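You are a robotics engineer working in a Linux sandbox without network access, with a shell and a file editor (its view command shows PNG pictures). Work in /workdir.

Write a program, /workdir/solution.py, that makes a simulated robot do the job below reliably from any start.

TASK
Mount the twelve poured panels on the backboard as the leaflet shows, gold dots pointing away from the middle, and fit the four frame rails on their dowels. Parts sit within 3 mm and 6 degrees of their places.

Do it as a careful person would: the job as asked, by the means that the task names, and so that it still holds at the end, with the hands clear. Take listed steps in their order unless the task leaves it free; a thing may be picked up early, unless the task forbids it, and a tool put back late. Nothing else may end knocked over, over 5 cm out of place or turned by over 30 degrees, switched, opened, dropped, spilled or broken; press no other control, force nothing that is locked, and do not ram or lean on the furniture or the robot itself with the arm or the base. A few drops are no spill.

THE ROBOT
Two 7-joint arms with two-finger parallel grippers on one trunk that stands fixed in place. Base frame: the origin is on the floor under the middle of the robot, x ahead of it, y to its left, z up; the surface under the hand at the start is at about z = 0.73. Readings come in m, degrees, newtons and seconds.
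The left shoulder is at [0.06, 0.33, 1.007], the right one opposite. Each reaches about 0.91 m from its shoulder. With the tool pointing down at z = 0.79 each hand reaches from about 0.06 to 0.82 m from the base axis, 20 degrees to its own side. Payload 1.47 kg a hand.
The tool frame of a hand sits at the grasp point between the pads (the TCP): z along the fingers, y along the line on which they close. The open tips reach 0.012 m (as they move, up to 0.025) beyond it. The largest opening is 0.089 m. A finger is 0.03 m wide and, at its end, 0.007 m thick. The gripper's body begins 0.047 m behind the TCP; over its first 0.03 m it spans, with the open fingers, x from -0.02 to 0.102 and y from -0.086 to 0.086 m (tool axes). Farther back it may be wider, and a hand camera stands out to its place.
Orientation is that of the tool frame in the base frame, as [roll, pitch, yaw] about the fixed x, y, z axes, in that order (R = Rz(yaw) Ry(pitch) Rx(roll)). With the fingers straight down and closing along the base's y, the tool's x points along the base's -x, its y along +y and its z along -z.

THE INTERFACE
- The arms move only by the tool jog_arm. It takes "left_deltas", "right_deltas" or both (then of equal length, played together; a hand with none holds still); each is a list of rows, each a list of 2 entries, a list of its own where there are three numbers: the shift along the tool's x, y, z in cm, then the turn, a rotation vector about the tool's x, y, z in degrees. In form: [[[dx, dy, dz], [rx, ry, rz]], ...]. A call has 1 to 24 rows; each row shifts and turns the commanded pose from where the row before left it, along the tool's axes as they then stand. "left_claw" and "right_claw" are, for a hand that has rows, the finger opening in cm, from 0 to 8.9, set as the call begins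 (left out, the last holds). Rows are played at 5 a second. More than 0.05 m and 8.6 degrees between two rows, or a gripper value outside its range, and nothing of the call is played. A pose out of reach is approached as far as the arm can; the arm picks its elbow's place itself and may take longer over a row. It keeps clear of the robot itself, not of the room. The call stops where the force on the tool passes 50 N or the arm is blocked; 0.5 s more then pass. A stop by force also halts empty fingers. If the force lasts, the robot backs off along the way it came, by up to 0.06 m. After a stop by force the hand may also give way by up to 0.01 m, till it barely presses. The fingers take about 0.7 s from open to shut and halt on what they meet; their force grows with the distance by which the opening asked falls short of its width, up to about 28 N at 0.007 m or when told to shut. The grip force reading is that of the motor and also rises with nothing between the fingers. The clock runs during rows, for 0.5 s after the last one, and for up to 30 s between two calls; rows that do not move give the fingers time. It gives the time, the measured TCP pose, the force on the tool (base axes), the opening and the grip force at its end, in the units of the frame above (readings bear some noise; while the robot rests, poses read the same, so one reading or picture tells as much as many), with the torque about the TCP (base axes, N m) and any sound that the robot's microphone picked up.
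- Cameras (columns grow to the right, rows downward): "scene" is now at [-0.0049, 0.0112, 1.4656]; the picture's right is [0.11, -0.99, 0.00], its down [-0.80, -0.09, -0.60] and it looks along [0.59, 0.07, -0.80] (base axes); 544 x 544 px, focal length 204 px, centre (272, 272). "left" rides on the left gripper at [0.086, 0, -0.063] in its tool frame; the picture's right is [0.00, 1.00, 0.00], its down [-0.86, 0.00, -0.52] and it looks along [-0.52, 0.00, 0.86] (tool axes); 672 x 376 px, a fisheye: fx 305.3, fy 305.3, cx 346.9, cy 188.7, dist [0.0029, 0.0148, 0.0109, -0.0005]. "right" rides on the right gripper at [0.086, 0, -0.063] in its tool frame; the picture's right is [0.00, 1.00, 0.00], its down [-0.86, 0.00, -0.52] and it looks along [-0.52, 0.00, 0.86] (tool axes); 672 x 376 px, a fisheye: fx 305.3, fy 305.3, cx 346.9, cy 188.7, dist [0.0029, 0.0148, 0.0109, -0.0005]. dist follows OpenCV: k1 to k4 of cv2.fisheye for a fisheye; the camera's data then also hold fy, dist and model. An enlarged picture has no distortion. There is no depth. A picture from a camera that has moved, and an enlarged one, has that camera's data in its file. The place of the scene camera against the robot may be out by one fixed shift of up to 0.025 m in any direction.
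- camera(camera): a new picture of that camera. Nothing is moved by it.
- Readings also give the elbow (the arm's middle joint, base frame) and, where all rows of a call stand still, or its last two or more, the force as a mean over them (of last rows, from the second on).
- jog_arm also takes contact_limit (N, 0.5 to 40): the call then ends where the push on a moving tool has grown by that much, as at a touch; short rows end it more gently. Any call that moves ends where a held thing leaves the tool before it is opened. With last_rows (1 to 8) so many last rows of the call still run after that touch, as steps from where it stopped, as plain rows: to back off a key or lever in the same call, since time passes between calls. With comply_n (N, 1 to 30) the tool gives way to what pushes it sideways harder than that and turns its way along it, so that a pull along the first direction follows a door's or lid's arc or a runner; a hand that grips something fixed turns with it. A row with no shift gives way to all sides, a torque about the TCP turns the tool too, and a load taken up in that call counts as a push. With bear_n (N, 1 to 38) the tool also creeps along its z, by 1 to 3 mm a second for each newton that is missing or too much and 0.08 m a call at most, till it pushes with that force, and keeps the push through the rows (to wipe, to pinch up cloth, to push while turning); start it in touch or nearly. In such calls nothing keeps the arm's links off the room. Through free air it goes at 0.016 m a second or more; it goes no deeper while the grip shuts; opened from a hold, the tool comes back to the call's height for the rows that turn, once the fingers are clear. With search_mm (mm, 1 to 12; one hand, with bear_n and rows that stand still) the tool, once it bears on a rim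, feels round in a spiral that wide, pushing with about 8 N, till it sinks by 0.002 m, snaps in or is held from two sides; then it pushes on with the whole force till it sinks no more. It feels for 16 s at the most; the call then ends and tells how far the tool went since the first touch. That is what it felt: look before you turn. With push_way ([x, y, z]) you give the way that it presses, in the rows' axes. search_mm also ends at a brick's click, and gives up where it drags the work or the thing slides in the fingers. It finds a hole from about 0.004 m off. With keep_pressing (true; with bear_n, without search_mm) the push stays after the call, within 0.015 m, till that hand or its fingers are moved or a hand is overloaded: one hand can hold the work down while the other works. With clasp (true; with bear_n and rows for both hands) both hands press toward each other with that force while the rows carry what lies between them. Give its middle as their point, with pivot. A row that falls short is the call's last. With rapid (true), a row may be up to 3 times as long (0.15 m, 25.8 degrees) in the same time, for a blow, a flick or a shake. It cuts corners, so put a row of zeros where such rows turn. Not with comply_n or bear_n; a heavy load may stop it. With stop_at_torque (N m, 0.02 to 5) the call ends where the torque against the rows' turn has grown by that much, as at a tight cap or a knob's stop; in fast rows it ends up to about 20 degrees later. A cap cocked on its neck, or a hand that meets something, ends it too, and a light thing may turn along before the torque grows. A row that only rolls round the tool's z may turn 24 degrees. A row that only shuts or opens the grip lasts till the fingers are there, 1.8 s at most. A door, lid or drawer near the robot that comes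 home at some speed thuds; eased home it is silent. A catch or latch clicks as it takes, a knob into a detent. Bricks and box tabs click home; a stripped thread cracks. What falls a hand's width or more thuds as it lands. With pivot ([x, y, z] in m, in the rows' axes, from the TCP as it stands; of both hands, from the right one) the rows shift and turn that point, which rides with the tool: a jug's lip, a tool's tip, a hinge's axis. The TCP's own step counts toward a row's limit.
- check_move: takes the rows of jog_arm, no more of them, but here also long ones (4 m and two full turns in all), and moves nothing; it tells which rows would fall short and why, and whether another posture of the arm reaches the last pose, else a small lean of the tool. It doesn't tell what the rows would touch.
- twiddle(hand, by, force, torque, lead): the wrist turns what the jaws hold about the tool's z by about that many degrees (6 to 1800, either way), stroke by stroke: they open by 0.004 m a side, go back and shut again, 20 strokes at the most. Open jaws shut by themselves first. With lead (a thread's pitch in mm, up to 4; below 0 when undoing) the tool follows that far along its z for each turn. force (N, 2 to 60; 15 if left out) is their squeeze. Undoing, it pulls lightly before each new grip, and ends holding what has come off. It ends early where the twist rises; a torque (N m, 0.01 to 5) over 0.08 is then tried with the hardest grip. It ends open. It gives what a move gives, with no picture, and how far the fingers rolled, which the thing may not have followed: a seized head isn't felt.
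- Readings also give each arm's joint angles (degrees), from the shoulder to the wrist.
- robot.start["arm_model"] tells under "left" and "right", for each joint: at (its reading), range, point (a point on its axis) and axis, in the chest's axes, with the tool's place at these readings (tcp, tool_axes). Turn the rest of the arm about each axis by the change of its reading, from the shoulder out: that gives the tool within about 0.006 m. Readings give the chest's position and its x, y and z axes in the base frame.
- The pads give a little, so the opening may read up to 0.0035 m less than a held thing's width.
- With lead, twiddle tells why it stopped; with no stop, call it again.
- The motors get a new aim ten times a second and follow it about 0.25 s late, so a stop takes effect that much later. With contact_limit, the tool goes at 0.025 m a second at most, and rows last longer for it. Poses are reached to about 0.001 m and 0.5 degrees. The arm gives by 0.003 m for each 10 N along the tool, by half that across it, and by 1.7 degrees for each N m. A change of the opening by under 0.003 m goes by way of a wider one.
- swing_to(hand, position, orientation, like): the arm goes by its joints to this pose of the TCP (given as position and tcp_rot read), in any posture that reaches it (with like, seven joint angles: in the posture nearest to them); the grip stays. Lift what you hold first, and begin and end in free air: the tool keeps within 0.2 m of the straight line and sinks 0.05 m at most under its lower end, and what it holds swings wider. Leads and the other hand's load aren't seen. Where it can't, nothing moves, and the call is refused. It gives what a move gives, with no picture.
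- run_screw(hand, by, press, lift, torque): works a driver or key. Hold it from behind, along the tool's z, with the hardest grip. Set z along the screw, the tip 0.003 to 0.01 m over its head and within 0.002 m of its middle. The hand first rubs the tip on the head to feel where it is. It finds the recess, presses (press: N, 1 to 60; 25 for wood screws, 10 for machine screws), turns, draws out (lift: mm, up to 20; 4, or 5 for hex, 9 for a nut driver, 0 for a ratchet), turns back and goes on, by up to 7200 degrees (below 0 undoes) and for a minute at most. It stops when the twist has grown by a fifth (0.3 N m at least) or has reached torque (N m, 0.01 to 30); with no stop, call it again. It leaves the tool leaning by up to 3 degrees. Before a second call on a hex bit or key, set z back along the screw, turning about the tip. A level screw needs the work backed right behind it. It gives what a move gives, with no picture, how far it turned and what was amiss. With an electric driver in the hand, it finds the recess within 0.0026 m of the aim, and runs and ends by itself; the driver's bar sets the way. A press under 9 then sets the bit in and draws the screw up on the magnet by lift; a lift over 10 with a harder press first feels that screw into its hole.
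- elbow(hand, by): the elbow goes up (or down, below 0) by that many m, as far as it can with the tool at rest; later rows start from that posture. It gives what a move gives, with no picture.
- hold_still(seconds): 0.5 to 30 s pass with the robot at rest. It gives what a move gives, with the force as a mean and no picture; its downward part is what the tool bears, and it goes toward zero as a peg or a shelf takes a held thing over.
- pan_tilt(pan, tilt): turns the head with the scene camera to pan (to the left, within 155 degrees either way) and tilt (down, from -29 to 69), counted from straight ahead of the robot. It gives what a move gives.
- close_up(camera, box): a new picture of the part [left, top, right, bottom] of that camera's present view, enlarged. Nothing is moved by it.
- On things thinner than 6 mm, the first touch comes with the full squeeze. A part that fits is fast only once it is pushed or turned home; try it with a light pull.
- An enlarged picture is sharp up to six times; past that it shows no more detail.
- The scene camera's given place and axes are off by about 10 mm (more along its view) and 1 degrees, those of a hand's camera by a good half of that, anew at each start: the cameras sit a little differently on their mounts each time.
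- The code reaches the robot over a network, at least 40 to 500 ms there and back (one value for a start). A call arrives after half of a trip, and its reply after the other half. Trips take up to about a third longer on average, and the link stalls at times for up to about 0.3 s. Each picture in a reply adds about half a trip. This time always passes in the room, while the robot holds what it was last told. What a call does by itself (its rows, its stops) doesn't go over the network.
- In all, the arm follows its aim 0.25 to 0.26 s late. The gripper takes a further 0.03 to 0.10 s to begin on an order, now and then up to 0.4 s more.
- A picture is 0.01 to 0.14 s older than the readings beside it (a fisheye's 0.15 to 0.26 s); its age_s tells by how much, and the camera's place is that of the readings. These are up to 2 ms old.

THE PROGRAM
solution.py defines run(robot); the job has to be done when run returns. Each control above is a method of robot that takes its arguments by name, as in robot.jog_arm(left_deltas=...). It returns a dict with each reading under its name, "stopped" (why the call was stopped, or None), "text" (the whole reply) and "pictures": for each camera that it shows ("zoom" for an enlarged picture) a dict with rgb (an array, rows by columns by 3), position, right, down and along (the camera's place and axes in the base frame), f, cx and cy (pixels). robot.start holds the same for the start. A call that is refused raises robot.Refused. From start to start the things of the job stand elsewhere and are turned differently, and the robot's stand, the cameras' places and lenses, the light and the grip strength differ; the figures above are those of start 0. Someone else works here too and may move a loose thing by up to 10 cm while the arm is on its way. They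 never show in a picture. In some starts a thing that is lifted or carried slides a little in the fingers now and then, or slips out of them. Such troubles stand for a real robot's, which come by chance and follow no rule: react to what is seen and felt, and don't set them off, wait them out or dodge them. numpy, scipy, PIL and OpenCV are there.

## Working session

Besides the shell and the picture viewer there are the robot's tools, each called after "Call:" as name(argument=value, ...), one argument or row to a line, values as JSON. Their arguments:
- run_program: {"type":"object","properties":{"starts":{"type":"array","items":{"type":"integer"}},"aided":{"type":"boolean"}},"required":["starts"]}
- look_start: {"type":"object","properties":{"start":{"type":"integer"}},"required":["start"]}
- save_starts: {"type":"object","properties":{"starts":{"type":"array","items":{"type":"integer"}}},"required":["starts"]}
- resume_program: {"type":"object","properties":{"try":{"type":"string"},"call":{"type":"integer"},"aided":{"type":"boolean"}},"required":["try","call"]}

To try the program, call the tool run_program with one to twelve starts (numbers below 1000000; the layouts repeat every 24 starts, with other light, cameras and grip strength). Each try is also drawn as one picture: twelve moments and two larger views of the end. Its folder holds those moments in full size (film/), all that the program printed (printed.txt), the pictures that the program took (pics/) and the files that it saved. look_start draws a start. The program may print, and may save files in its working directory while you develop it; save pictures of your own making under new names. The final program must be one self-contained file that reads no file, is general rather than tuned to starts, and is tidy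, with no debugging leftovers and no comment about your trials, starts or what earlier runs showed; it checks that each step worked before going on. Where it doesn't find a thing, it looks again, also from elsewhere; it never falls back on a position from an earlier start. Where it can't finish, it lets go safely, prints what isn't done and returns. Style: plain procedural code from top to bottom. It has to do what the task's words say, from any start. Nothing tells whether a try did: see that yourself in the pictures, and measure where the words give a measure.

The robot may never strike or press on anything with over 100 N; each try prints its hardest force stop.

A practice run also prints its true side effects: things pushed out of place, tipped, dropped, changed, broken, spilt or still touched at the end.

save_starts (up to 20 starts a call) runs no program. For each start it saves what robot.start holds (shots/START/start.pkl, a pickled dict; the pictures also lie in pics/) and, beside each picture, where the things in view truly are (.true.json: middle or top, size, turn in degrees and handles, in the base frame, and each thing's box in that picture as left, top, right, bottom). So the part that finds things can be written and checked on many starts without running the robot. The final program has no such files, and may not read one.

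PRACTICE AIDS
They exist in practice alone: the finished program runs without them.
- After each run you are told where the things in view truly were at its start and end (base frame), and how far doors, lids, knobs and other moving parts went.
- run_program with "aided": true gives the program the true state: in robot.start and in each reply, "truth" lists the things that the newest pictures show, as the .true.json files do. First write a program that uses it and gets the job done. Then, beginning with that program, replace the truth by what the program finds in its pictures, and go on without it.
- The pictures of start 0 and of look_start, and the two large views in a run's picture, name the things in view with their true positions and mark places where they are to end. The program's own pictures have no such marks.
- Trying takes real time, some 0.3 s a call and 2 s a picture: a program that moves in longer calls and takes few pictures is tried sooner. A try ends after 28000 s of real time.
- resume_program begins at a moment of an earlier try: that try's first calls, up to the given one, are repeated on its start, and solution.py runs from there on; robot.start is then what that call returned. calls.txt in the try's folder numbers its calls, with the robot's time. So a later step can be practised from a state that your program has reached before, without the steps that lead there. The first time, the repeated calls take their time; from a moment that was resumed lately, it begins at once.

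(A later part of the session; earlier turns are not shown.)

Call:
run_program(
  starts=[241,245,248,249,250,251,254,256,257,260,262,263],
  aided=false,
)

```text
start 241: the program ran to its end; ended at 1292 s after 871 calls; force stops 0; side effects: none; picture: runs/026_start241/film.png
truly, at the start (base frame, m): purple poured panel middle [0.57, -0.323, 0.749], turned 77.0 degrees; blue poured panel middle [0.588, 0.533, 0.749], turned -1.0 degrees; teal poured panel middle [0.751, -0.104, 0.749], turned 4.0 degrees; green poured panel middle [0.787, 0.371, 0.745], turned 131.0 degrees; pink poured panel middle [0.555, -0.215, 0.749], turned -160.0 degrees; black poured panel middle [0.596, 0.442, 0.749], turned -56.0 degrees; white poured panel middle [0.747, -0.193, 0.749], turned -160.0 degrees; yellow poured panel middle [0.762, 0.474, 0.749], turned 26.0 degrees; red poured panel middle [0.677, 0.546, 0.747], turned 4.0 degrees; orange poured panel middle [0.644, -0.173, 0.749], turned -23.0 degrees; brown poured panel middle [0.498, 0.484, 0.749], turned 153.0 degrees; grey poured panel middle [0.45, -0.309, 0.749], turned -158.0 degrees; long frame rail middle [0.551, 0.36, 0.755], turned 6.0 degrees; long frame rail middle [0.46, -0.065, 0.755], turned -90.0 degrees; short frame rail middle [0.63, 0.3, 0.755], turned 0.0 degrees; short frame rail middle [0.712, -0.316, 0.755], turned -2.0 degrees
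truly, at the end (base frame, m): purple poured panel middle [0.71, 0.196, 0.759], turned -90.0 degrees; blue poured panel middle [0.71, 0.132, 0.759], turned -90.0 degrees; teal poured panel middle [0.71, 0.068, 0.759], turned -90.0 degrees; green poured panel middle [0.71, 0.004, 0.759], turned -90.0 degrees; pink poured panel middle [0.646, 0.195, 0.759], turned -90.0 degrees; black poured panel middle [0.646, 0.132, 0.759], turned -90.0 degrees; white poured panel middle [0.646, 0.067, 0.759], turned -90.0 degrees; yellow poured panel middle [0.646, 0.004, 0.759], turned -90.0 degrees; red poured panel middle [0.581, 0.195, 0.759], turned -90.0 degrees; orange poured panel middle [0.582, 0.132, 0.759], turned -90.0 degrees; brown poured panel middle [0.582, 0.067, 0.759], turned -90.0 degrees; grey poured panel middle [0.582, 0.003, 0.759], turned -90.0 degrees; long frame rail middle [0.754, 0.1, 0.765], turned 90.0 degrees; long frame rail middle [0.538, 0.099, 0.765], turned -90.0 degrees; short frame rail middle [0.646, 0.24, 0.765], turned 0.0 degrees; short frame rail middle [0.647, -0.04, 0.765], turned -180.0 degrees
The panels and the rails are in their places.

start 245: the program ran to its end; ended at 1356 s after 894 calls; force stops 0; side effects: none; picture: runs/026_start245/film.png
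truly, at the start (base frame, m): purple poured panel middle [0.611, -0.339, 0.749], turned 96.0 degrees; blue poured panel middle [0.734, 0.278, 0.749], turned 123.0 degrees; teal poured panel middle [0.783, -0.348, 0.746], turned -8.0 degrees; green poured panel middle [0.647, 0.265, 0.749], turned -138.0 degrees; pink poured panel middle [0.591, -0.195, 0.749], turned -90.0 degrees; black poured panel middle [0.549, 0.423, 0.749], turned -68.0 degrees; white poured panel middle [0.709, -0.423, 0.749], turned -19.0 degrees; yellow poured panel middle [0.734, 0.41, 0.749], turned 19.0 degrees; red poured panel middle [0.56, 0.261, 0.749], turned -17.0 degrees; orange poured panel middle [0.72, -0.256, 0.749], turned 77.0 degrees; brown poured panel middle [0.458, 0.358, 0.749], turned 100.0 degrees; grey poured panel middle [0.527, -0.218, 0.749], turned -94.0 degrees; long frame rail middle [0.47, 0.08, 0.755], turned -80.0 degrees; long frame rail middle [0.451, -0.246, 0.755], turned -100.0 degrees; short frame rail middle [0.671, 0.204, 0.755], turned 0.0 degrees; short frame rail middle [0.516, -0.428, 0.755], turned -175.0 degrees
truly, at the end (base frame, m): purple poured panel middle [0.71, 0.097, 0.759], turned -90.0 degrees; blue poured panel middle [0.71, 0.033, 0.759], turned -90.0 degrees; teal poured panel middle [0.71, -0.032, 0.759], turned -90.0 degrees; green poured panel middle [0.709, -0.096, 0.759], turned -90.0 degrees; pink poured panel middle [0.646, 0.097, 0.759], turned -90.0 degrees; black poured panel middle [0.646, 0.032, 0.759], turned -90.0 degrees; white poured panel middle [0.646, -0.031, 0.759], turned -90.0 degrees; yellow poured panel middle [0.646, -0.096, 0.759], turned -90.0 degrees; red poured panel middle [0.582, 0.096,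 0.759], turned -90.0 degrees; orange poured panel middle [0.581, 0.032, 0.759], turned -90.0 degrees; brown poured panel middle [0.581, -0.032, 0.759], turned -90.0 degrees; grey poured panel middle [0.581, -0.095, 0.759], turned -90.0 degrees; long frame rail middle [0.538, 0.001, 0.765], turned 90.0 degrees; long frame rail middle [0.754, 0.0, 0.765], turned 90.0 degrees; short frame rail middle [0.647, 0.14, 0.765], turned 180.0 degrees; short frame rail middle [0.645, -0.139, 0.765], turned 180.0 degrees
panel 1 of row 1: it doesn't lie in the fingers as it should
The panels and the rails are in their places.

start 248: the program ran to its end; ended at 1498 s after 944 calls; force stops 0; side effects: none; picture: runs/026_start248/film.png
truly, at the start (base frame, m): purple poured panel middle [0.582, -0.306, 0.749], turned -76.0 degrees; blue poured panel middle [0.835, 0.266, 0.746], turned 18.0 degrees; teal poured panel middle [0.71, -0.451, 0.747], turned 123.0 degrees; green poured panel middle [0.702, 0.447, 0.747], turned 98.0 degrees; pink poured panel middle [0.577, -0.225, 0.749], turned -107.0 degrees; black poured panel middle [0.749, 0.321, 0.749], turned 113.0 degrees; white poured panel middle [0.76, -0.358, 0.749], turned -161.0 degrees; yellow poured panel middle [0.843, 0.353, 0.744], turned 88.0 degrees; red poured panel middle [0.665, 0.265, 0.749], turned -94.0 degrees; orange poured panel middle [0.762, -0.234, 0.749], turned -175.0 degrees; brown poured panel middle [0.598, 0.428, 0.749], turned 161.0 degrees; grey poured panel middle [0.482, -0.36, 0.749], turned -9.0 degrees; long frame rail middle [0.51, 0.165, 0.755], turned -90.0 degrees; long frame rail middle [0.51, -0.165, 0.755], turned -90.0 degrees; short frame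 rail middle [0.68, 0.2, 0.755], turned 0.0 degrees; short frame rail middle [0.819, -0.262, 0.755], turned -88.0 degrees
truly, at the end (base frame, m): purple poured panel middle [0.76, 0.094, 0.759], turned -90.0 degrees; blue poured panel middle [0.76, 0.031, 0.759], turned -90.0 degrees; teal poured panel middle [0.76, -0.034, 0.759], turned -90.0 degrees; green poured panel middle [0.76, -0.098, 0.759], turned -90.0 degrees; pink poured panel middle [0.696, 0.095, 0.759], turned -90.0 degrees; black poured panel middle [0.696, 0.03, 0.759], turned -90.0 degrees; white poured panel middle [0.696, -0.033, 0.759], turned -90.0 degrees; yellow poured panel middle [0.696, -0.097, 0.759], turned -90.0 degrees; red poured panel middle [0.632, 0.094, 0.759], turned -90.0 degrees; orange poured panel middle [0.632, 0.031, 0.759], turned -90.0 degrees; brown poured panel middle [0.632, -0.033, 0.759], turned -90.0 degrees; grey poured panel middle [0.632, -0.098, 0.759], turned -90.0 degrees; long frame rail middle [0.588, -0.002, 0.765], turned 90.0 degrees; long frame rail middle [0.804, -0.002, 0.765], turned 90.0 degrees; short frame rail middle [0.696, 0.139, 0.765], turned 0.0 degrees; short frame rail middle [0.696, -0.141, 0.765], turned -180.0 degrees
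panel 1 of row 1: the left hand was stopped: stopped (left hand): the held thing left the tool; the commanded pose is now the measured one
panel 3 of row 1: the fingers didn't close on it
The panels and the rails are in their places.

start 249: the program ran to its end; ended at 1708 s after 1149 calls; force stops 0; side effects: none; picture: runs/026_start249/film.png
truly, at the start (base frame, m): purple poured panel middle [0.73, -0.225, 0.747], turned -36.0 degrees; blue poured panel middle [0.492, 0.357, 0.749], turned 85.0 degrees; teal poured panel middle [0.48, -0.388, 0.749], turned 133.0 degrees; green poured panel middle [0.561, 0.437, 0.749], turned -66.0 degrees; pink poured panel middle [0.461, -0.264, 0.749], turned -12.0 degrees; black poured panel middle [0.386, 0.42, 0.749], turned -171.0 degrees; white poured panel middle [0.538, -0.219, 0.749], turned -63.0 degrees; yellow poured panel middle [0.748, 0.306, 0.738], turned 95.0 degrees; red poured panel middle [0.674, 0.5, 0.747], turned -157.0 degrees; orange poured panel middle [0.614, -0.223, 0.749], turned 86.0 degrees; brown poured panel middle [0.471, 0.471, 0.749], turned -107.0 degrees; grey poured panel middle [0.573, -0.387, 0.749], turned -56.0 degrees; long frame rail middle [0.41, 0.215, 0.755], turned -90.0 degrees; long frame rail middle [0.41, -0.115, 0.755], turned -90.0 degrees; short frame rail middle [0.607, 0.244, 0.755], turned 175.0 degrees; short frame rail middle [0.58, -0.15, 0.755], turned 0.0 degrees
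truly, at the end (base frame, m): purple poured panel middle [0.661, 0.147, 0.759], turned -90.0 degrees; blue poured panel middle [0.66, 0.083, 0.759], turned -90.0 degrees; teal poured panel middle [0.66, 0.018, 0.759], turned -90.0 degrees; green poured panel middle [0.66, -0.046, 0.759], turned -90.0 degrees; pink poured panel middle [0.596, 0.146, 0.759], turned -90.0 degrees; black poured panel middle [0.597, 0.082, 0.759], turned -90.0 degrees; white poured panel middle [0.596, 0.019, 0.759], turned -90.0 degrees; yellow poured panel middle [0.596, -0.046, 0.759], turned -90.0 degrees; red poured panel middle [0.532, 0.147, 0.759], turned -89.0 degrees; orange poured panel middle [0.532, 0.083, 0.759], turned -90.0 degrees; brown poured panel middle [0.532, 0.019, 0.759], turned -90.0 degrees; grey poured panel middle [0.532, -0.046, 0.759], turned -90.0 degrees; long frame rail middle [0.489, 0.051, 0.765], turned 90.0 degrees; long frame rail middle [0.704, 0.051, 0.765], turned -90.0 degrees; short frame rail middle [0.596, -0.089, 0.765], turned 0.0 degrees; short frame rail middle [0.597, 0.19, 0.765], turned 180.0 degrees
the far rail: a finger met something on the way down
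The panels and the rails are in their places.

start 250: the program ran to its end; ended at 1234 s after 853 calls; force stops 0; side effects: none; picture: runs/026_start250/film.png
truly, at the start (base frame, m): purple poured panel middle [0.762, -0.403, 0.749], turned 79.0 degrees; blue poured panel middle [0.677, 0.427, 0.749], turned 102.0 degrees; teal poured panel middle [0.675, -0.346, 0.749], turned -147.0 degrees; green poured panel middle [0.47, 0.371, 0.749], turned 59.0 degrees; pink poured panel middle [0.538, -0.271, 0.749], turned 139.0 degrees; black poured panel middle [0.626, 0.294, 0.749], turned -77.0 degrees; white poured panel middle [0.631, -0.435, 0.749], turned -59.0 degrees; yellow poured panel middle [0.509, 0.448, 0.746], turned -87.0 degrees; red poured panel middle [0.731, 0.258, 0.749], turned -156.0 degrees; orange poured panel middle [0.753, -0.255, 0.749], turned -76.0 degrees; brown poured panel middle [0.778, 0.345, 0.747], turned 59.0 degrees; grey poured panel middle [0.519, -0.432, 0.749], turned 99.0 degrees; long frame rail middle [0.46, 0.165, 0.755], turned -90.0 degrees; long frame rail middle [0.46, -0.165, 0.755], turned -90.0 degrees; short frame rail middle [0.63, 0.2, 0.755], turned 0.0 degrees; short frame rail middle [0.63, -0.2, 0.755], turned 0.0 degrees
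truly, at the end (base frame, m): purple poured panel middle [0.71, 0.096, 0.759], turned -90.0 degrees; blue poured panel middle [0.71, 0.032, 0.759], turned -90.0 degrees; teal poured panel middle [0.71, -0.032, 0.759], turned -90.0 degrees; green poured panel middle [0.709, -0.096, 0.759], turned -90.0 degrees; pink poured panel middle [0.646, 0.096, 0.759], turned -90.0 degrees; black poured panel middle [0.646, 0.032, 0.759], turned -90.0 degrees; white poured panel middle [0.646, -0.032, 0.759], turned -90.0 degrees; yellow poured panel middle [0.646, -0.096, 0.759], turned -90.0 degrees; red poured panel middle [0.582, 0.096, 0.759], turned -90.0 degrees; orange poured panel middle [0.582, 0.032, 0.759], turned -90.0 degrees; brown poured panel middle [0.582, -0.032, 0.759], turned -90.0 degrees; grey poured panel middle [0.582, -0.096, 0.759], turned -90.0 degrees; long frame rail middle [0.754, -0.001, 0.765], turned -90.0 degrees; long frame rail middle [0.538, 0.0, 0.765], turned -90.0 degrees; short frame rail middle [0.646, 0.14, 0.765], turned 0.0 degrees; short frame rail middle [0.646, -0.14, 0.765], turned 0.0 degrees
The panels and the rails are in their places.

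start 251: the program ran to its end; ended at 1322 s after 877 calls; force stops 0; side effects: none; picture: runs/026_start251/film.png
truly, at the start (base frame, m): purple poured panel middle [0.735, -0.336, 0.749], turned 96.0 degrees; blue poured panel middle [0.663, 0.528, 0.749], turned 87.0 degrees; teal poured panel middle [0.5, -0.311, 0.749], turned 98.0 degrees; green poured panel middle [0.575, 0.526, 0.749], turned 172.0 degrees; pink poured panel middle [0.609, -0.346, 0.748], turned 50.0 degrees; black poured panel middle [0.53, 0.365, 0.749], turned -87.0 degrees; white poured panel middle [0.792, -0.208, 0.745], turned 145.0 degrees; yellow poured panel middle [0.635, 0.451, 0.749], turned 108.0 degrees; red poured panel middle [0.766, 0.353, 0.749], turned 73.0 degrees; orange poured panel middle [0.652, -0.167, 0.749], turned 166.0 degrees; brown poured panel middle [0.776, 0.472, 0.747], turned -36.0 degrees; grey poured panel middle [0.629, -0.241, 0.749], turned 14.0 degrees; long frame rail middle [0.416, 0.284, 0.744], turned 92.0 degrees; long frame rail middle [0.448, -0.082, 0.755], turned 91.0 degrees; short frame rail middle [0.63, 0.3, 0.755], turned 0.0 degrees; short frame rail middle [0.591, -0.091, 0.755], turned -174.0 degrees
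truly, at the end (base frame, m): purple poured panel middle [0.709, 0.196, 0.759], turned -90.0 degrees; blue poured panel middle [0.71, 0.132, 0.759], turned -90.0 degrees; teal poured panel middle [0.71, 0.068, 0.759], turned -90.0 degrees; green poured panel middle [0.71, 0.004, 0.759], turned -90.0 degrees; pink poured panel middle [0.646, 0.196, 0.759], turned -90.0 degrees; black poured panel middle [0.645, 0.132, 0.759], turned -90.0 degrees; white poured panel middle [0.646, 0.068, 0.759], turned -91.0 degrees; yellow poured panel middle [0.645, 0.004, 0.759], turned -90.0 degrees; red poured panel middle [0.582, 0.196, 0.759], turned -90.0 degrees; orange poured panel middle [0.582, 0.132, 0.759], turned -90.0 degrees; brown poured panel middle [0.581, 0.068, 0.759], turned -90.0 degrees; grey poured panel middle [0.581, 0.004, 0.759], turned -90.0 degrees; long frame rail middle [0.538, 0.1, 0.765], turned 90.0 degrees; long frame rail middle [0.754, 0.1, 0.765], turned 90.0 degrees; short frame rail middle [0.646, -0.04, 0.765], turned 180.0 degrees; short frame rail middle [0.646, 0.24, 0.765], turned 0.0 degrees
panel 1 of row 2: the right hand was stopped: stopped (right hand): the held thing left the tool; the commanded pose is now the measured one
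The panels and the rails are in their places.

start 254: the program ran to its end; ended at 1677 s after 1044 calls; force stops 0; side effects: none; picture: runs/026_start254/film.png
truly, at the start (base frame, m): purple poured panel middle [0.8, -0.156, 0.738], turned 3.0 degrees; blue poured panel middle [0.791, 0.387, 0.745], turned 113.0 degrees; teal poured panel middle [0.491, -0.323, 0.749], turned 62.0 degrees; green poured panel middle [0.756, 0.523, 0.749], turned -81.0 degrees; pink poured panel middle [0.53, -0.25, 0.749], turned -177.0 degrees; black poured panel middle [0.542, 0.302, 0.749], turned -158.0 degrees; white poured panel middle [0.7, -0.25, 0.749], turned -88.0 degrees; yellow poured panel middle [0.674, 0.348, 0.749], turned 169.0 degrees; red poured panel middle [0.766, 0.294, 0.749], turned 91.0 degrees; orange poured panel middle [0.687, -0.129, 0.749], turned 123.0 degrees; brown poured panel middle [0.572, 0.442, 0.749], turned 152.0 degrees; grey poured panel middle [0.565, -0.159, 0.749], turned 132.0 degrees; long frame rail middle [0.46, 0.265, 0.755], turned -90.0 degrees; long frame rail middle [0.409, -0.072, 0.744], turned 92.0 degrees; short frame rail middle [0.555, 0.536, 0.755], turned 14.0 degrees; short frame rail middle [0.681, -0.322, 0.755], turned -167.0 degrees
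truly, at the end (base frame, m): purple poured panel middle [0.71, 0.196, 0.759], turned -90.0 degrees; blue poured panel middle [0.71, 0.132, 0.759], turned -90.0 degrees; teal poured panel middle [0.71, 0.068, 0.759], turned -90.0 degrees; green poured panel middle [0.709, 0.004, 0.759], turned -90.0 degrees; pink poured panel middle [0.646, 0.196, 0.759], turned -90.0 degrees; black poured panel middle [0.645, 0.132, 0.759], turned -90.0 degrees; white poured panel middle [0.645, 0.068, 0.759], turned -90.0 degrees; yellow poured panel middle [0.646, 0.004, 0.759], turned -90.0 degrees; red poured panel middle [0.582, 0.196, 0.759], turned -90.0 degrees; orange poured panel middle [0.582, 0.133, 0.759], turned -90.0 degrees; brown poured panel middle [0.582, 0.068, 0.759], turned -90.0 degrees; grey poured panel middle [0.581, 0.004, 0.759], turned -90.0 degrees; long frame rail middle [0.538, 0.1, 0.765], turned 90.0 degrees; long frame rail middle [0.754, 0.099, 0.765], turned 90.0 degrees; short frame rail middle [0.646, 0.24, 0.765], turned 0.0 degrees; short frame rail middle [0.646, -0.04, 0.765], turned 0.0 degrees
panel 1 of row 1: the right hand was stopped: stopped (right hand): the held thing left the tool; the commanded pose is now the measured one
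panel 4 of row 3: it doesn't lie in the fingers as it should
panel 4 of row 3: it isn't where it was
panel 4 of row 3: it isn't where it was
panel 4 of row 3: it didn't come up in the fingers
the far rail: the left hand was stopped: stopped (left hand): the held thing left the tool; the commanded pose is now the measured one
the right rail: the right hand was stopped: stopped (right hand): the held thing left the tool; the commanded pose is now the measured one
The panels and the rails are in their places.

start 256: the program ran to its end; ended at 1210 s after 794 calls; force stops 0; side effects: none; picture: runs/026_start256/film.png
truly, at the start (base frame, m): purple poured panel middle [0.649, -0.175, 0.744], turned 124.0 degrees; blue poured panel middle [0.505, 0.532, 0.749], turned -66.0 degrees; teal poured panel middle [0.542, -0.35, 0.746], turned 162.0 degrees; green poured panel middle [0.383, 0.55, 0.747], turned 32.0 degrees; pink poured panel middle [0.379, -0.319, 0.749], turned -34.0 degrees; black poured panel middle [0.367, 0.41, 0.749], turned -91.0 degrees; white poured panel middle [0.291, -0.291, 0.749], turned 49.0 degrees; yellow poured panel middle [0.516, 0.443, 0.749], turned 1.0 degrees; red poured panel middle [0.465, 0.365, 0.749], turned -94.0 degrees; orange poured panel middle [0.459, -0.17, 0.749], turned 19.0 degrees; brown poured panel middle [0.629, 0.437, 0.747], turned 29.0 degrees; grey poured panel middle [0.559, -0.238, 0.749], turned 29.0 degrees; long frame rail middle [0.31, 0.265, 0.755], turned -90.0 degrees; long frame rail middle [0.31, -0.065, 0.755], turned -90.0 degrees; short frame rail middle [0.48, 0.3, 0.755], turned 0.0 degrees; short frame rail middle [0.536, -0.091, 0.755], turned 175.0 degrees
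truly, at the end (base frame, m): purple poured panel middle [0.56, 0.196, 0.759], turned -90.0 degrees; blue poured panel middle [0.56, 0.132, 0.759], turned -90.0 degrees; teal poured panel middle [0.56, 0.068, 0.759], turned -90.0 degrees; green poured panel middle [0.56, 0.004, 0.759], turned -90.0 degrees; pink poured panel middle [0.497, 0.196, 0.759], turned -90.0 degrees; black poured panel middle [0.496, 0.132, 0.759], turned -90.0 degrees; white poured panel middle [0.496, 0.068, 0.759], turned -90.0 degrees; yellow poured panel middle [0.495, 0.004, 0.759], turned -90.0 degrees; red poured panel middle [0.432, 0.196, 0.759], turned -90.0 degrees; orange poured panel middle [0.432, 0.133, 0.759], turned -90.0 degrees; brown poured panel middle [0.431, 0.069, 0.759], turned -90.0 degrees; grey poured panel middle [0.432, 0.004, 0.759], turned -90.0 degrees; long frame rail middle [0.604, 0.099, 0.765], turned -90.0 degrees; long frame rail middle [0.388, 0.1, 0.765], turned -90.0 degrees; short frame rail middle [0.497, 0.24, 0.765], turned 0.0 degrees; short frame rail middle [0.496, -0.04, 0.765], turned 180.0 degrees
The panels and the rails are in their places.

start 257: the program ran to its end; ended at 1522 s after 906 calls; force stops 0; side effects: none; picture: runs/026_start257/film.png
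truly, at the start (base frame, m): purple poured panel middle [0.577, -0.256, 0.749], turned 176.0 degrees; blue poured panel middle [0.797, 0.412, 0.744], turned -33.0 degrees; teal poured panel middle [0.63, -0.347, 0.747], turned 17.0 degrees; green poured panel middle [0.752, 0.53, 0.749], turned 154.0 degrees; pink poured panel middle [0.522, -0.333, 0.749], turned -143.0 degrees; black poured panel middle [0.53, 0.365, 0.749], turned -87.0 degrees; white poured panel middle [0.703, -0.275, 0.749], turned -97.0 degrees; yellow poured panel middle [0.618, 0.512, 0.749], turned 126.0 degrees; red poured panel middle [0.65, 0.351, 0.749], turned 5.0 degrees; orange poured panel middle [0.753, -0.156, 0.749], turned -103.0 degrees; brown poured panel middle [0.529, 0.495, 0.749], turned -156.0 degrees; grey poured panel middle [0.549, -0.175, 0.749], turned 3.0 degrees; long frame rail middle [0.412, 0.351, 0.739], turned 89.0 degrees; long frame rail middle [0.46, -0.065, 0.755], turned -90.0 degrees; short frame rail middle [0.626, 0.273, 0.755], turned -179.0 degrees; short frame rail middle [0.63, -0.1, 0.755], turned 0.0 degrees
truly, at the end (base frame, m): purple poured panel middle [0.71, 0.196, 0.759], turned -91.0 degrees; blue poured panel middle [0.71, 0.132, 0.759], turned -90.0 degrees; teal poured panel middle [0.71, 0.068, 0.759], turned -90.0 degrees; green poured panel middle [0.71, 0.004, 0.759], turned -90.0 degrees; pink poured panel middle [0.646, 0.196, 0.759], turned -90.0 degrees; black poured panel middle [0.646, 0.133, 0.759], turned -90.0 degrees; white poured panel middle [0.646, 0.069, 0.759], turned -90.0 degrees; yellow poured panel middle [0.646, 0.004, 0.759], turned -90.0 degrees; red poured panel middle [0.582, 0.197, 0.759], turned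 -90.0 degrees; orange poured panel middle [0.582, 0.132, 0.759], turned -90.0 degrees; brown poured panel middle [0.581, 0.069, 0.759], turned -90.0 degrees; grey poured panel middle [0.582, 0.004, 0.759], turned -90.0 degrees; long frame rail middle [0.538, 0.1, 0.765], turned -90.0 degrees; long frame rail middle [0.754, 0.1, 0.765], turned 90.0 degrees; short frame rail middle [0.647, 0.24, 0.765], turned 180.0 degrees; short frame rail middle [0.646, -0.04, 0.765], turned -180.0 degrees
panel 4 of row 1: it has slipped out
panel 1 of row 3: a finger met something on the way down
the near rail: there is no way to take it to its place
The panels and the rails are in their places.

start 260: the program ran to its end; ended at 1395 s after 911 calls; force stops 0; side effects: none; picture: runs/026_start260/film.png
truly, at the start (base frame, m): purple poured panel middle [0.567, -0.154, 0.749], turned 161.0 degrees; blue poured panel middle [0.664, 0.476, 0.749], turned -178.0 degrees; teal poured panel middle [0.483, -0.388, 0.749], turned -8.0 degrees; green poured panel middle [0.579, 0.435, 0.749], turned -160.0 degrees; pink poured panel middle [0.48, -0.3, 0.749], turned -177.0 degrees; black poured panel middle [0.583, 0.322, 0.749], turned -142.0 degrees; white poured panel middle [0.612, -0.287, 0.749], turned -110.0 degrees; yellow poured panel middle [0.705, 0.404, 0.749], turned 102.0 degrees; red poured panel middle [0.395, 0.439, 0.749], turned -116.0 degrees; orange poured panel middle [0.733, -0.209, 0.746], turned 35.0 degrees; brown poured panel middle [0.481, 0.474, 0.749], turned 81.0 degrees; grey poured panel middle [0.486, -0.172, 0.749], turned 54.0 degrees; long frame rail middle [0.41, 0.215, 0.755], turned -90.0 degrees; long frame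 rail middle [0.402, -0.225, 0.755], turned -84.0 degrees; short frame rail middle [0.58, 0.25, 0.755], turned 0.0 degrees; short frame rail middle [0.651, -0.425, 0.739], turned 2.0 degrees
truly, at the end (base frame, m): purple poured panel middle [0.66, 0.147, 0.759], turned -90.0 degrees; blue poured panel middle [0.66, 0.082, 0.759], turned -90.0 degrees; teal poured panel middle [0.66, 0.018, 0.759], turned -91.0 degrees; green poured panel middle [0.66, -0.045, 0.759], turned -90.0 degrees; pink poured panel middle [0.596, 0.147, 0.759], turned -90.0 degrees; black poured panel middle [0.596, 0.083, 0.759], turned -90.0 degrees; white poured panel middle [0.596, 0.019, 0.759], turned -90.0 degrees; yellow poured panel middle [0.595, -0.046, 0.759], turned -90.0 degrees; red poured panel middle [0.532, 0.146, 0.759], turned -90.0 degrees; orange poured panel middle [0.532, 0.083, 0.759], turned -90.0 degrees; brown poured panel middle [0.532, 0.019, 0.759], turned -90.0 degrees; grey poured panel middle [0.531, -0.046, 0.759], turned -90.0 degrees; long frame rail middle [0.704, 0.05, 0.765], turned -90.0 degrees; long frame rail middle [0.488, 0.051, 0.765], turned 90.0 degrees; short frame rail middle [0.596, 0.19, 0.765], turned 0.0 degrees; short frame rail middle [0.596, -0.09, 0.765], turned 180.0 degrees
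the right rail: a finger met something on the way down
The panels and the rails are in their places.

start 262: the program ran to its end; ended at 1756 s after 939 calls; force stops 0; side effects: none; picture: runs/026_start262/film.png
truly, at the start (base frame, m): purple poured panel middle [0.584, -0.198, 0.749], turned -177.0 degrees; blue poured panel middle [0.615, 0.247, 0.749], turned 100.0 degrees; teal poured panel middle [0.623, -0.333, 0.749], turned -156.0 degrees; green poured panel middle [0.525, 0.333, 0.749], turned 85.0 degrees; pink poured panel middle [0.778, -0.315, 0.746], turned 90.0 degrees; black poured panel middle [0.441, 0.446, 0.749], turned -118.0 degrees; white poured panel middle [0.541, -0.309, 0.749], turned 94.0 degrees; yellow poured panel middle [0.721, 0.484, 0.749], turned -141.0 degrees; red poured panel middle [0.59, 0.483, 0.749], turned 96.0 degrees; orange poured panel middle [0.702, -0.314, 0.749], turned 9.0 degrees; brown poured panel middle [0.741, 0.282, 0.749], turned -177.0 degrees; grey poured panel middle [0.45, -0.314, 0.749], turned 33.0 degrees; long frame rail middle [0.46, 0.215, 0.755], turned -90.0 degrees; long frame rail middle [0.46, -0.115, 0.755], turned -90.0 degrees; short frame rail middle [0.806, 0.418, 0.739], turned 83.0 degrees; short frame rail middle [0.63, -0.15, 0.755], turned 0.0 degrees
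truly, at the end (base frame, m): purple poured panel middle [0.709, 0.147, 0.759], turned -90.0 degrees; blue poured panel middle [0.709, 0.083, 0.759], turned -90.0 degrees; teal poured panel middle [0.71, 0.018, 0.759], turned -90.0 degrees; green poured panel middle [0.71, -0.045, 0.759], turned -90.0 degrees; pink poured panel middle [0.646, 0.147, 0.759], turned -90.0 degrees; black poured panel middle [0.646, 0.082, 0.759], turned -90.0 degrees; white poured panel middle [0.645, 0.018, 0.759], turned -90.0 degrees; yellow poured panel middle [0.645, -0.046, 0.759], turned -89.0 degrees; red poured panel middle [0.581, 0.146, 0.759], turned -90.0 degrees; orange poured panel middle [0.582, 0.082, 0.759], turned -90.0 degrees; brown poured panel middle [0.581, 0.018, 0.759], turned -90.0 degrees; grey poured panel middle [0.582, -0.046, 0.759], turned -90.0 degrees; long frame rail middle [0.537, 0.05, 0.765], turned -90.0 degrees; long frame rail middle [0.754, 0.051, 0.765], turned -90.0 degrees; short frame rail middle [0.646, -0.089, 0.765], turned -180.0 degrees; short frame rail middle [0.646, 0.19, 0.765], turned 0.0 degrees
The panels and the rails are in their places.

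start 263: the program ran to its end; ended at 1449 s after 871 calls; force stops 0; side effects: none; picture: runs/026_start263/film.png
truly, at the start (base frame, m): purple poured panel middle [0.615, -0.265, 0.749], turned -94.0 degrees; blue poured panel middle [0.774, 0.336, 0.748], turned 174.0 degrees; teal poured panel middle [0.744, -0.248, 0.749], turned -95.0 degrees; green poured panel middle [0.698, 0.299, 0.749], turned 72.0 degrees; pink poured panel middle [0.616, -0.337, 0.749], turned -92.0 degrees; black poured panel middle [0.483, 0.365, 0.749], turned -109.0 degrees; white poured panel middle [0.668, -0.423, 0.749], turned 102.0 degrees; yellow poured panel middle [0.782, 0.404, 0.746], turned 83.0 degrees; red poured panel middle [0.573, 0.261, 0.749], turned -2.0 degrees; orange poured panel middle [0.752, -0.335, 0.749], turned 63.0 degrees; brown poured panel middle [0.692, 0.437, 0.749], turned 32.0 degrees; grey poured panel middle [0.53, -0.265, 0.749], turned -177.0 degrees; long frame rail middle [0.46, 0.165, 0.755], turned -90.0 degrees; long frame rail middle [0.436, -0.193, 0.755], turned 85.0 degrees; short frame rail middle [0.63, 0.2, 0.755], turned 0.0 degrees; short frame rail middle [0.585, -0.189, 0.755], turned -9.0 degrees
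truly, at the end (base frame, m): purple poured panel middle [0.71, 0.096, 0.759], turned -90.0 degrees; blue poured panel middle [0.71, 0.032, 0.759], turned -90.0 degrees; teal poured panel middle [0.71, -0.032, 0.759], turned -90.0 degrees; green poured panel middle [0.71, -0.096, 0.759], turned -90.0 degrees; pink poured panel middle [0.646, 0.096, 0.759], turned -90.0 degrees; black poured panel middle [0.646, 0.032, 0.759], turned -90.0 degrees; white poured panel middle [0.646, -0.032, 0.759], turned -90.0 degrees; yellow poured panel middle [0.646, -0.096, 0.759], turned -90.0 degrees; red poured panel middle [0.582, 0.096, 0.759], turned -90.0 degrees; orange poured panel middle [0.582, 0.032, 0.759], turned -90.0 degrees; brown poured panel middle [0.582, -0.032, 0.759], turned -90.0 degrees; grey poured panel middle [0.582, -0.096, 0.759], turned -90.0 degrees; long frame rail middle [0.538, 0.001, 0.765], turned 90.0 degrees; long frame rail middle [0.754, 0.0, 0.765], turned 90.0 degrees; short frame rail middle [0.647, 0.14, 0.765], turned 180.0 degrees; short frame rail middle [0.646, -0.14, 0.765], turned 180.0 degrees
The panels and the rails are in their places.
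```

```bash
cd /workdir && cmp solution.py runs/026_start248/solution.py && echo "same as tested"; python - <<'E'
import glob,os,cv2,numpy as np
tiles=[]
for r in (248,254,257):
    fs=sorted(glob.glob(f'runs/026_start{r}/pics/*zoom.png'),key=lambda f:int(os.path.basename(f).split('_')[0]))[-3:]
    row=[]
    for f in fs:
        im=cv2.resize(cv2.imread(f),(440,440),interpolation=cv2.INTER_AREA); cv2.putText(im,str(r),(4,18),0,0.6,(0,255,255),2); row.append(im)
    tiles.append(np.hstack(row))
cv2.imwrite('ends.png',np.vstack(tiles))
E
```

```text
same as tested
```

View /workdir/ends.png

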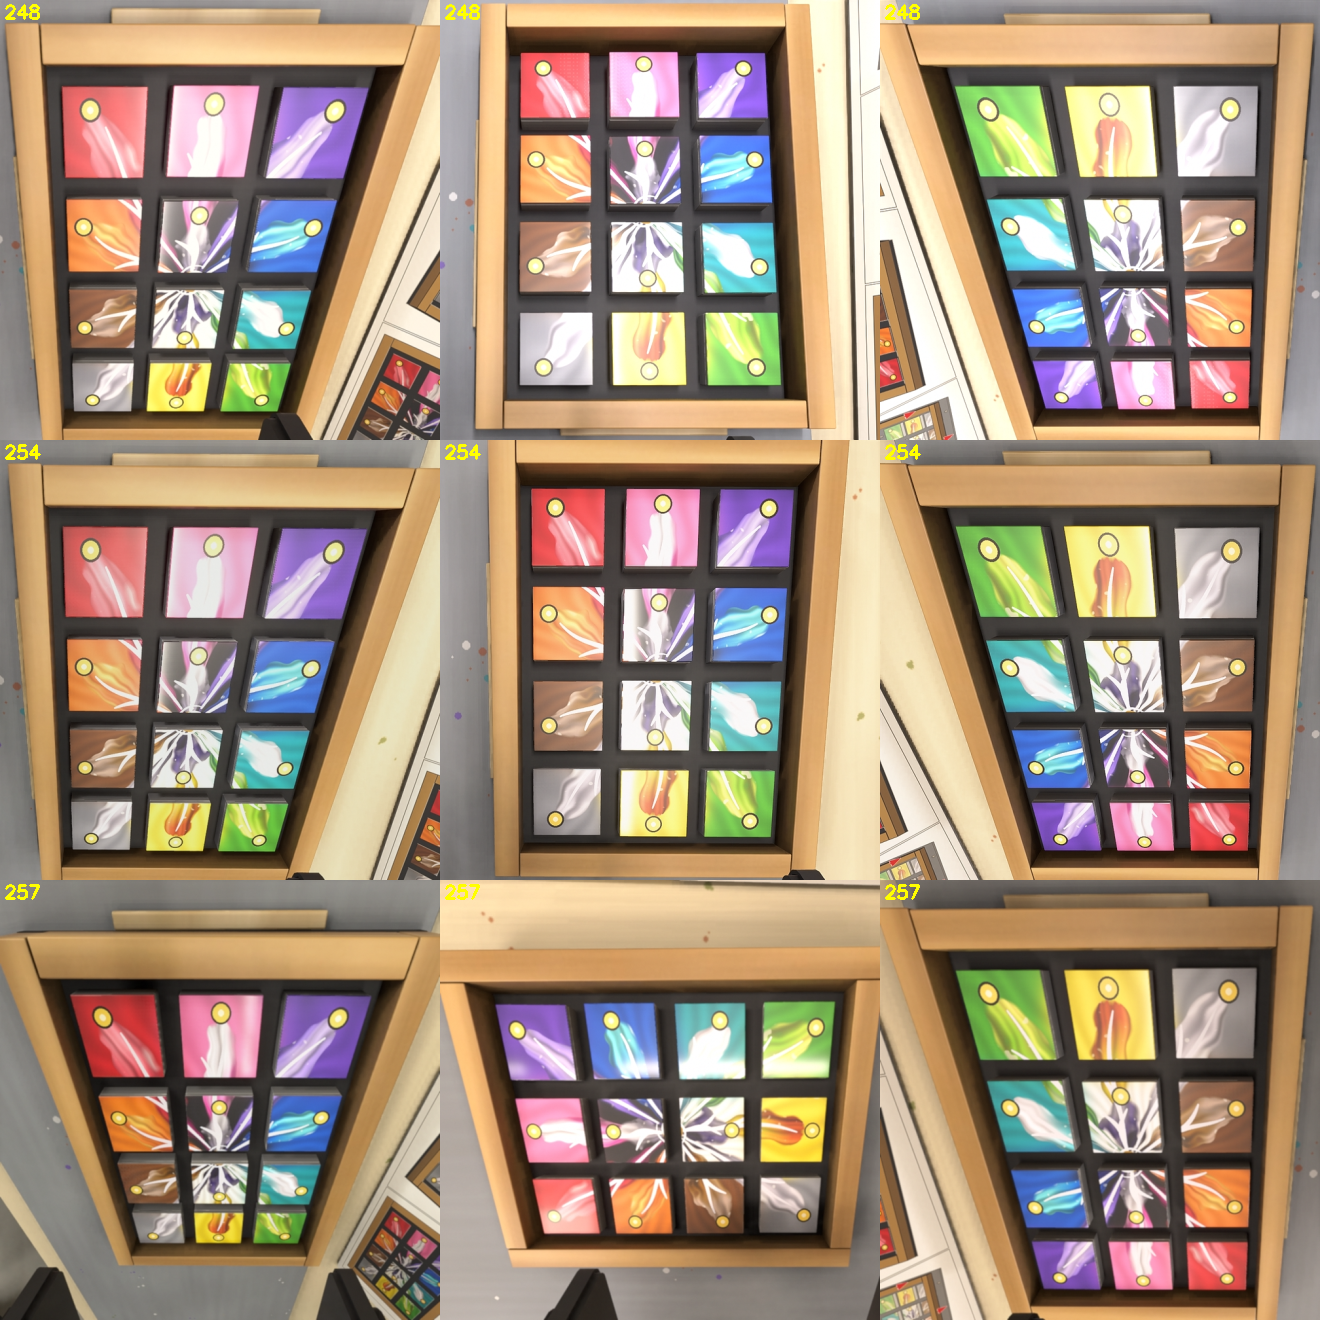

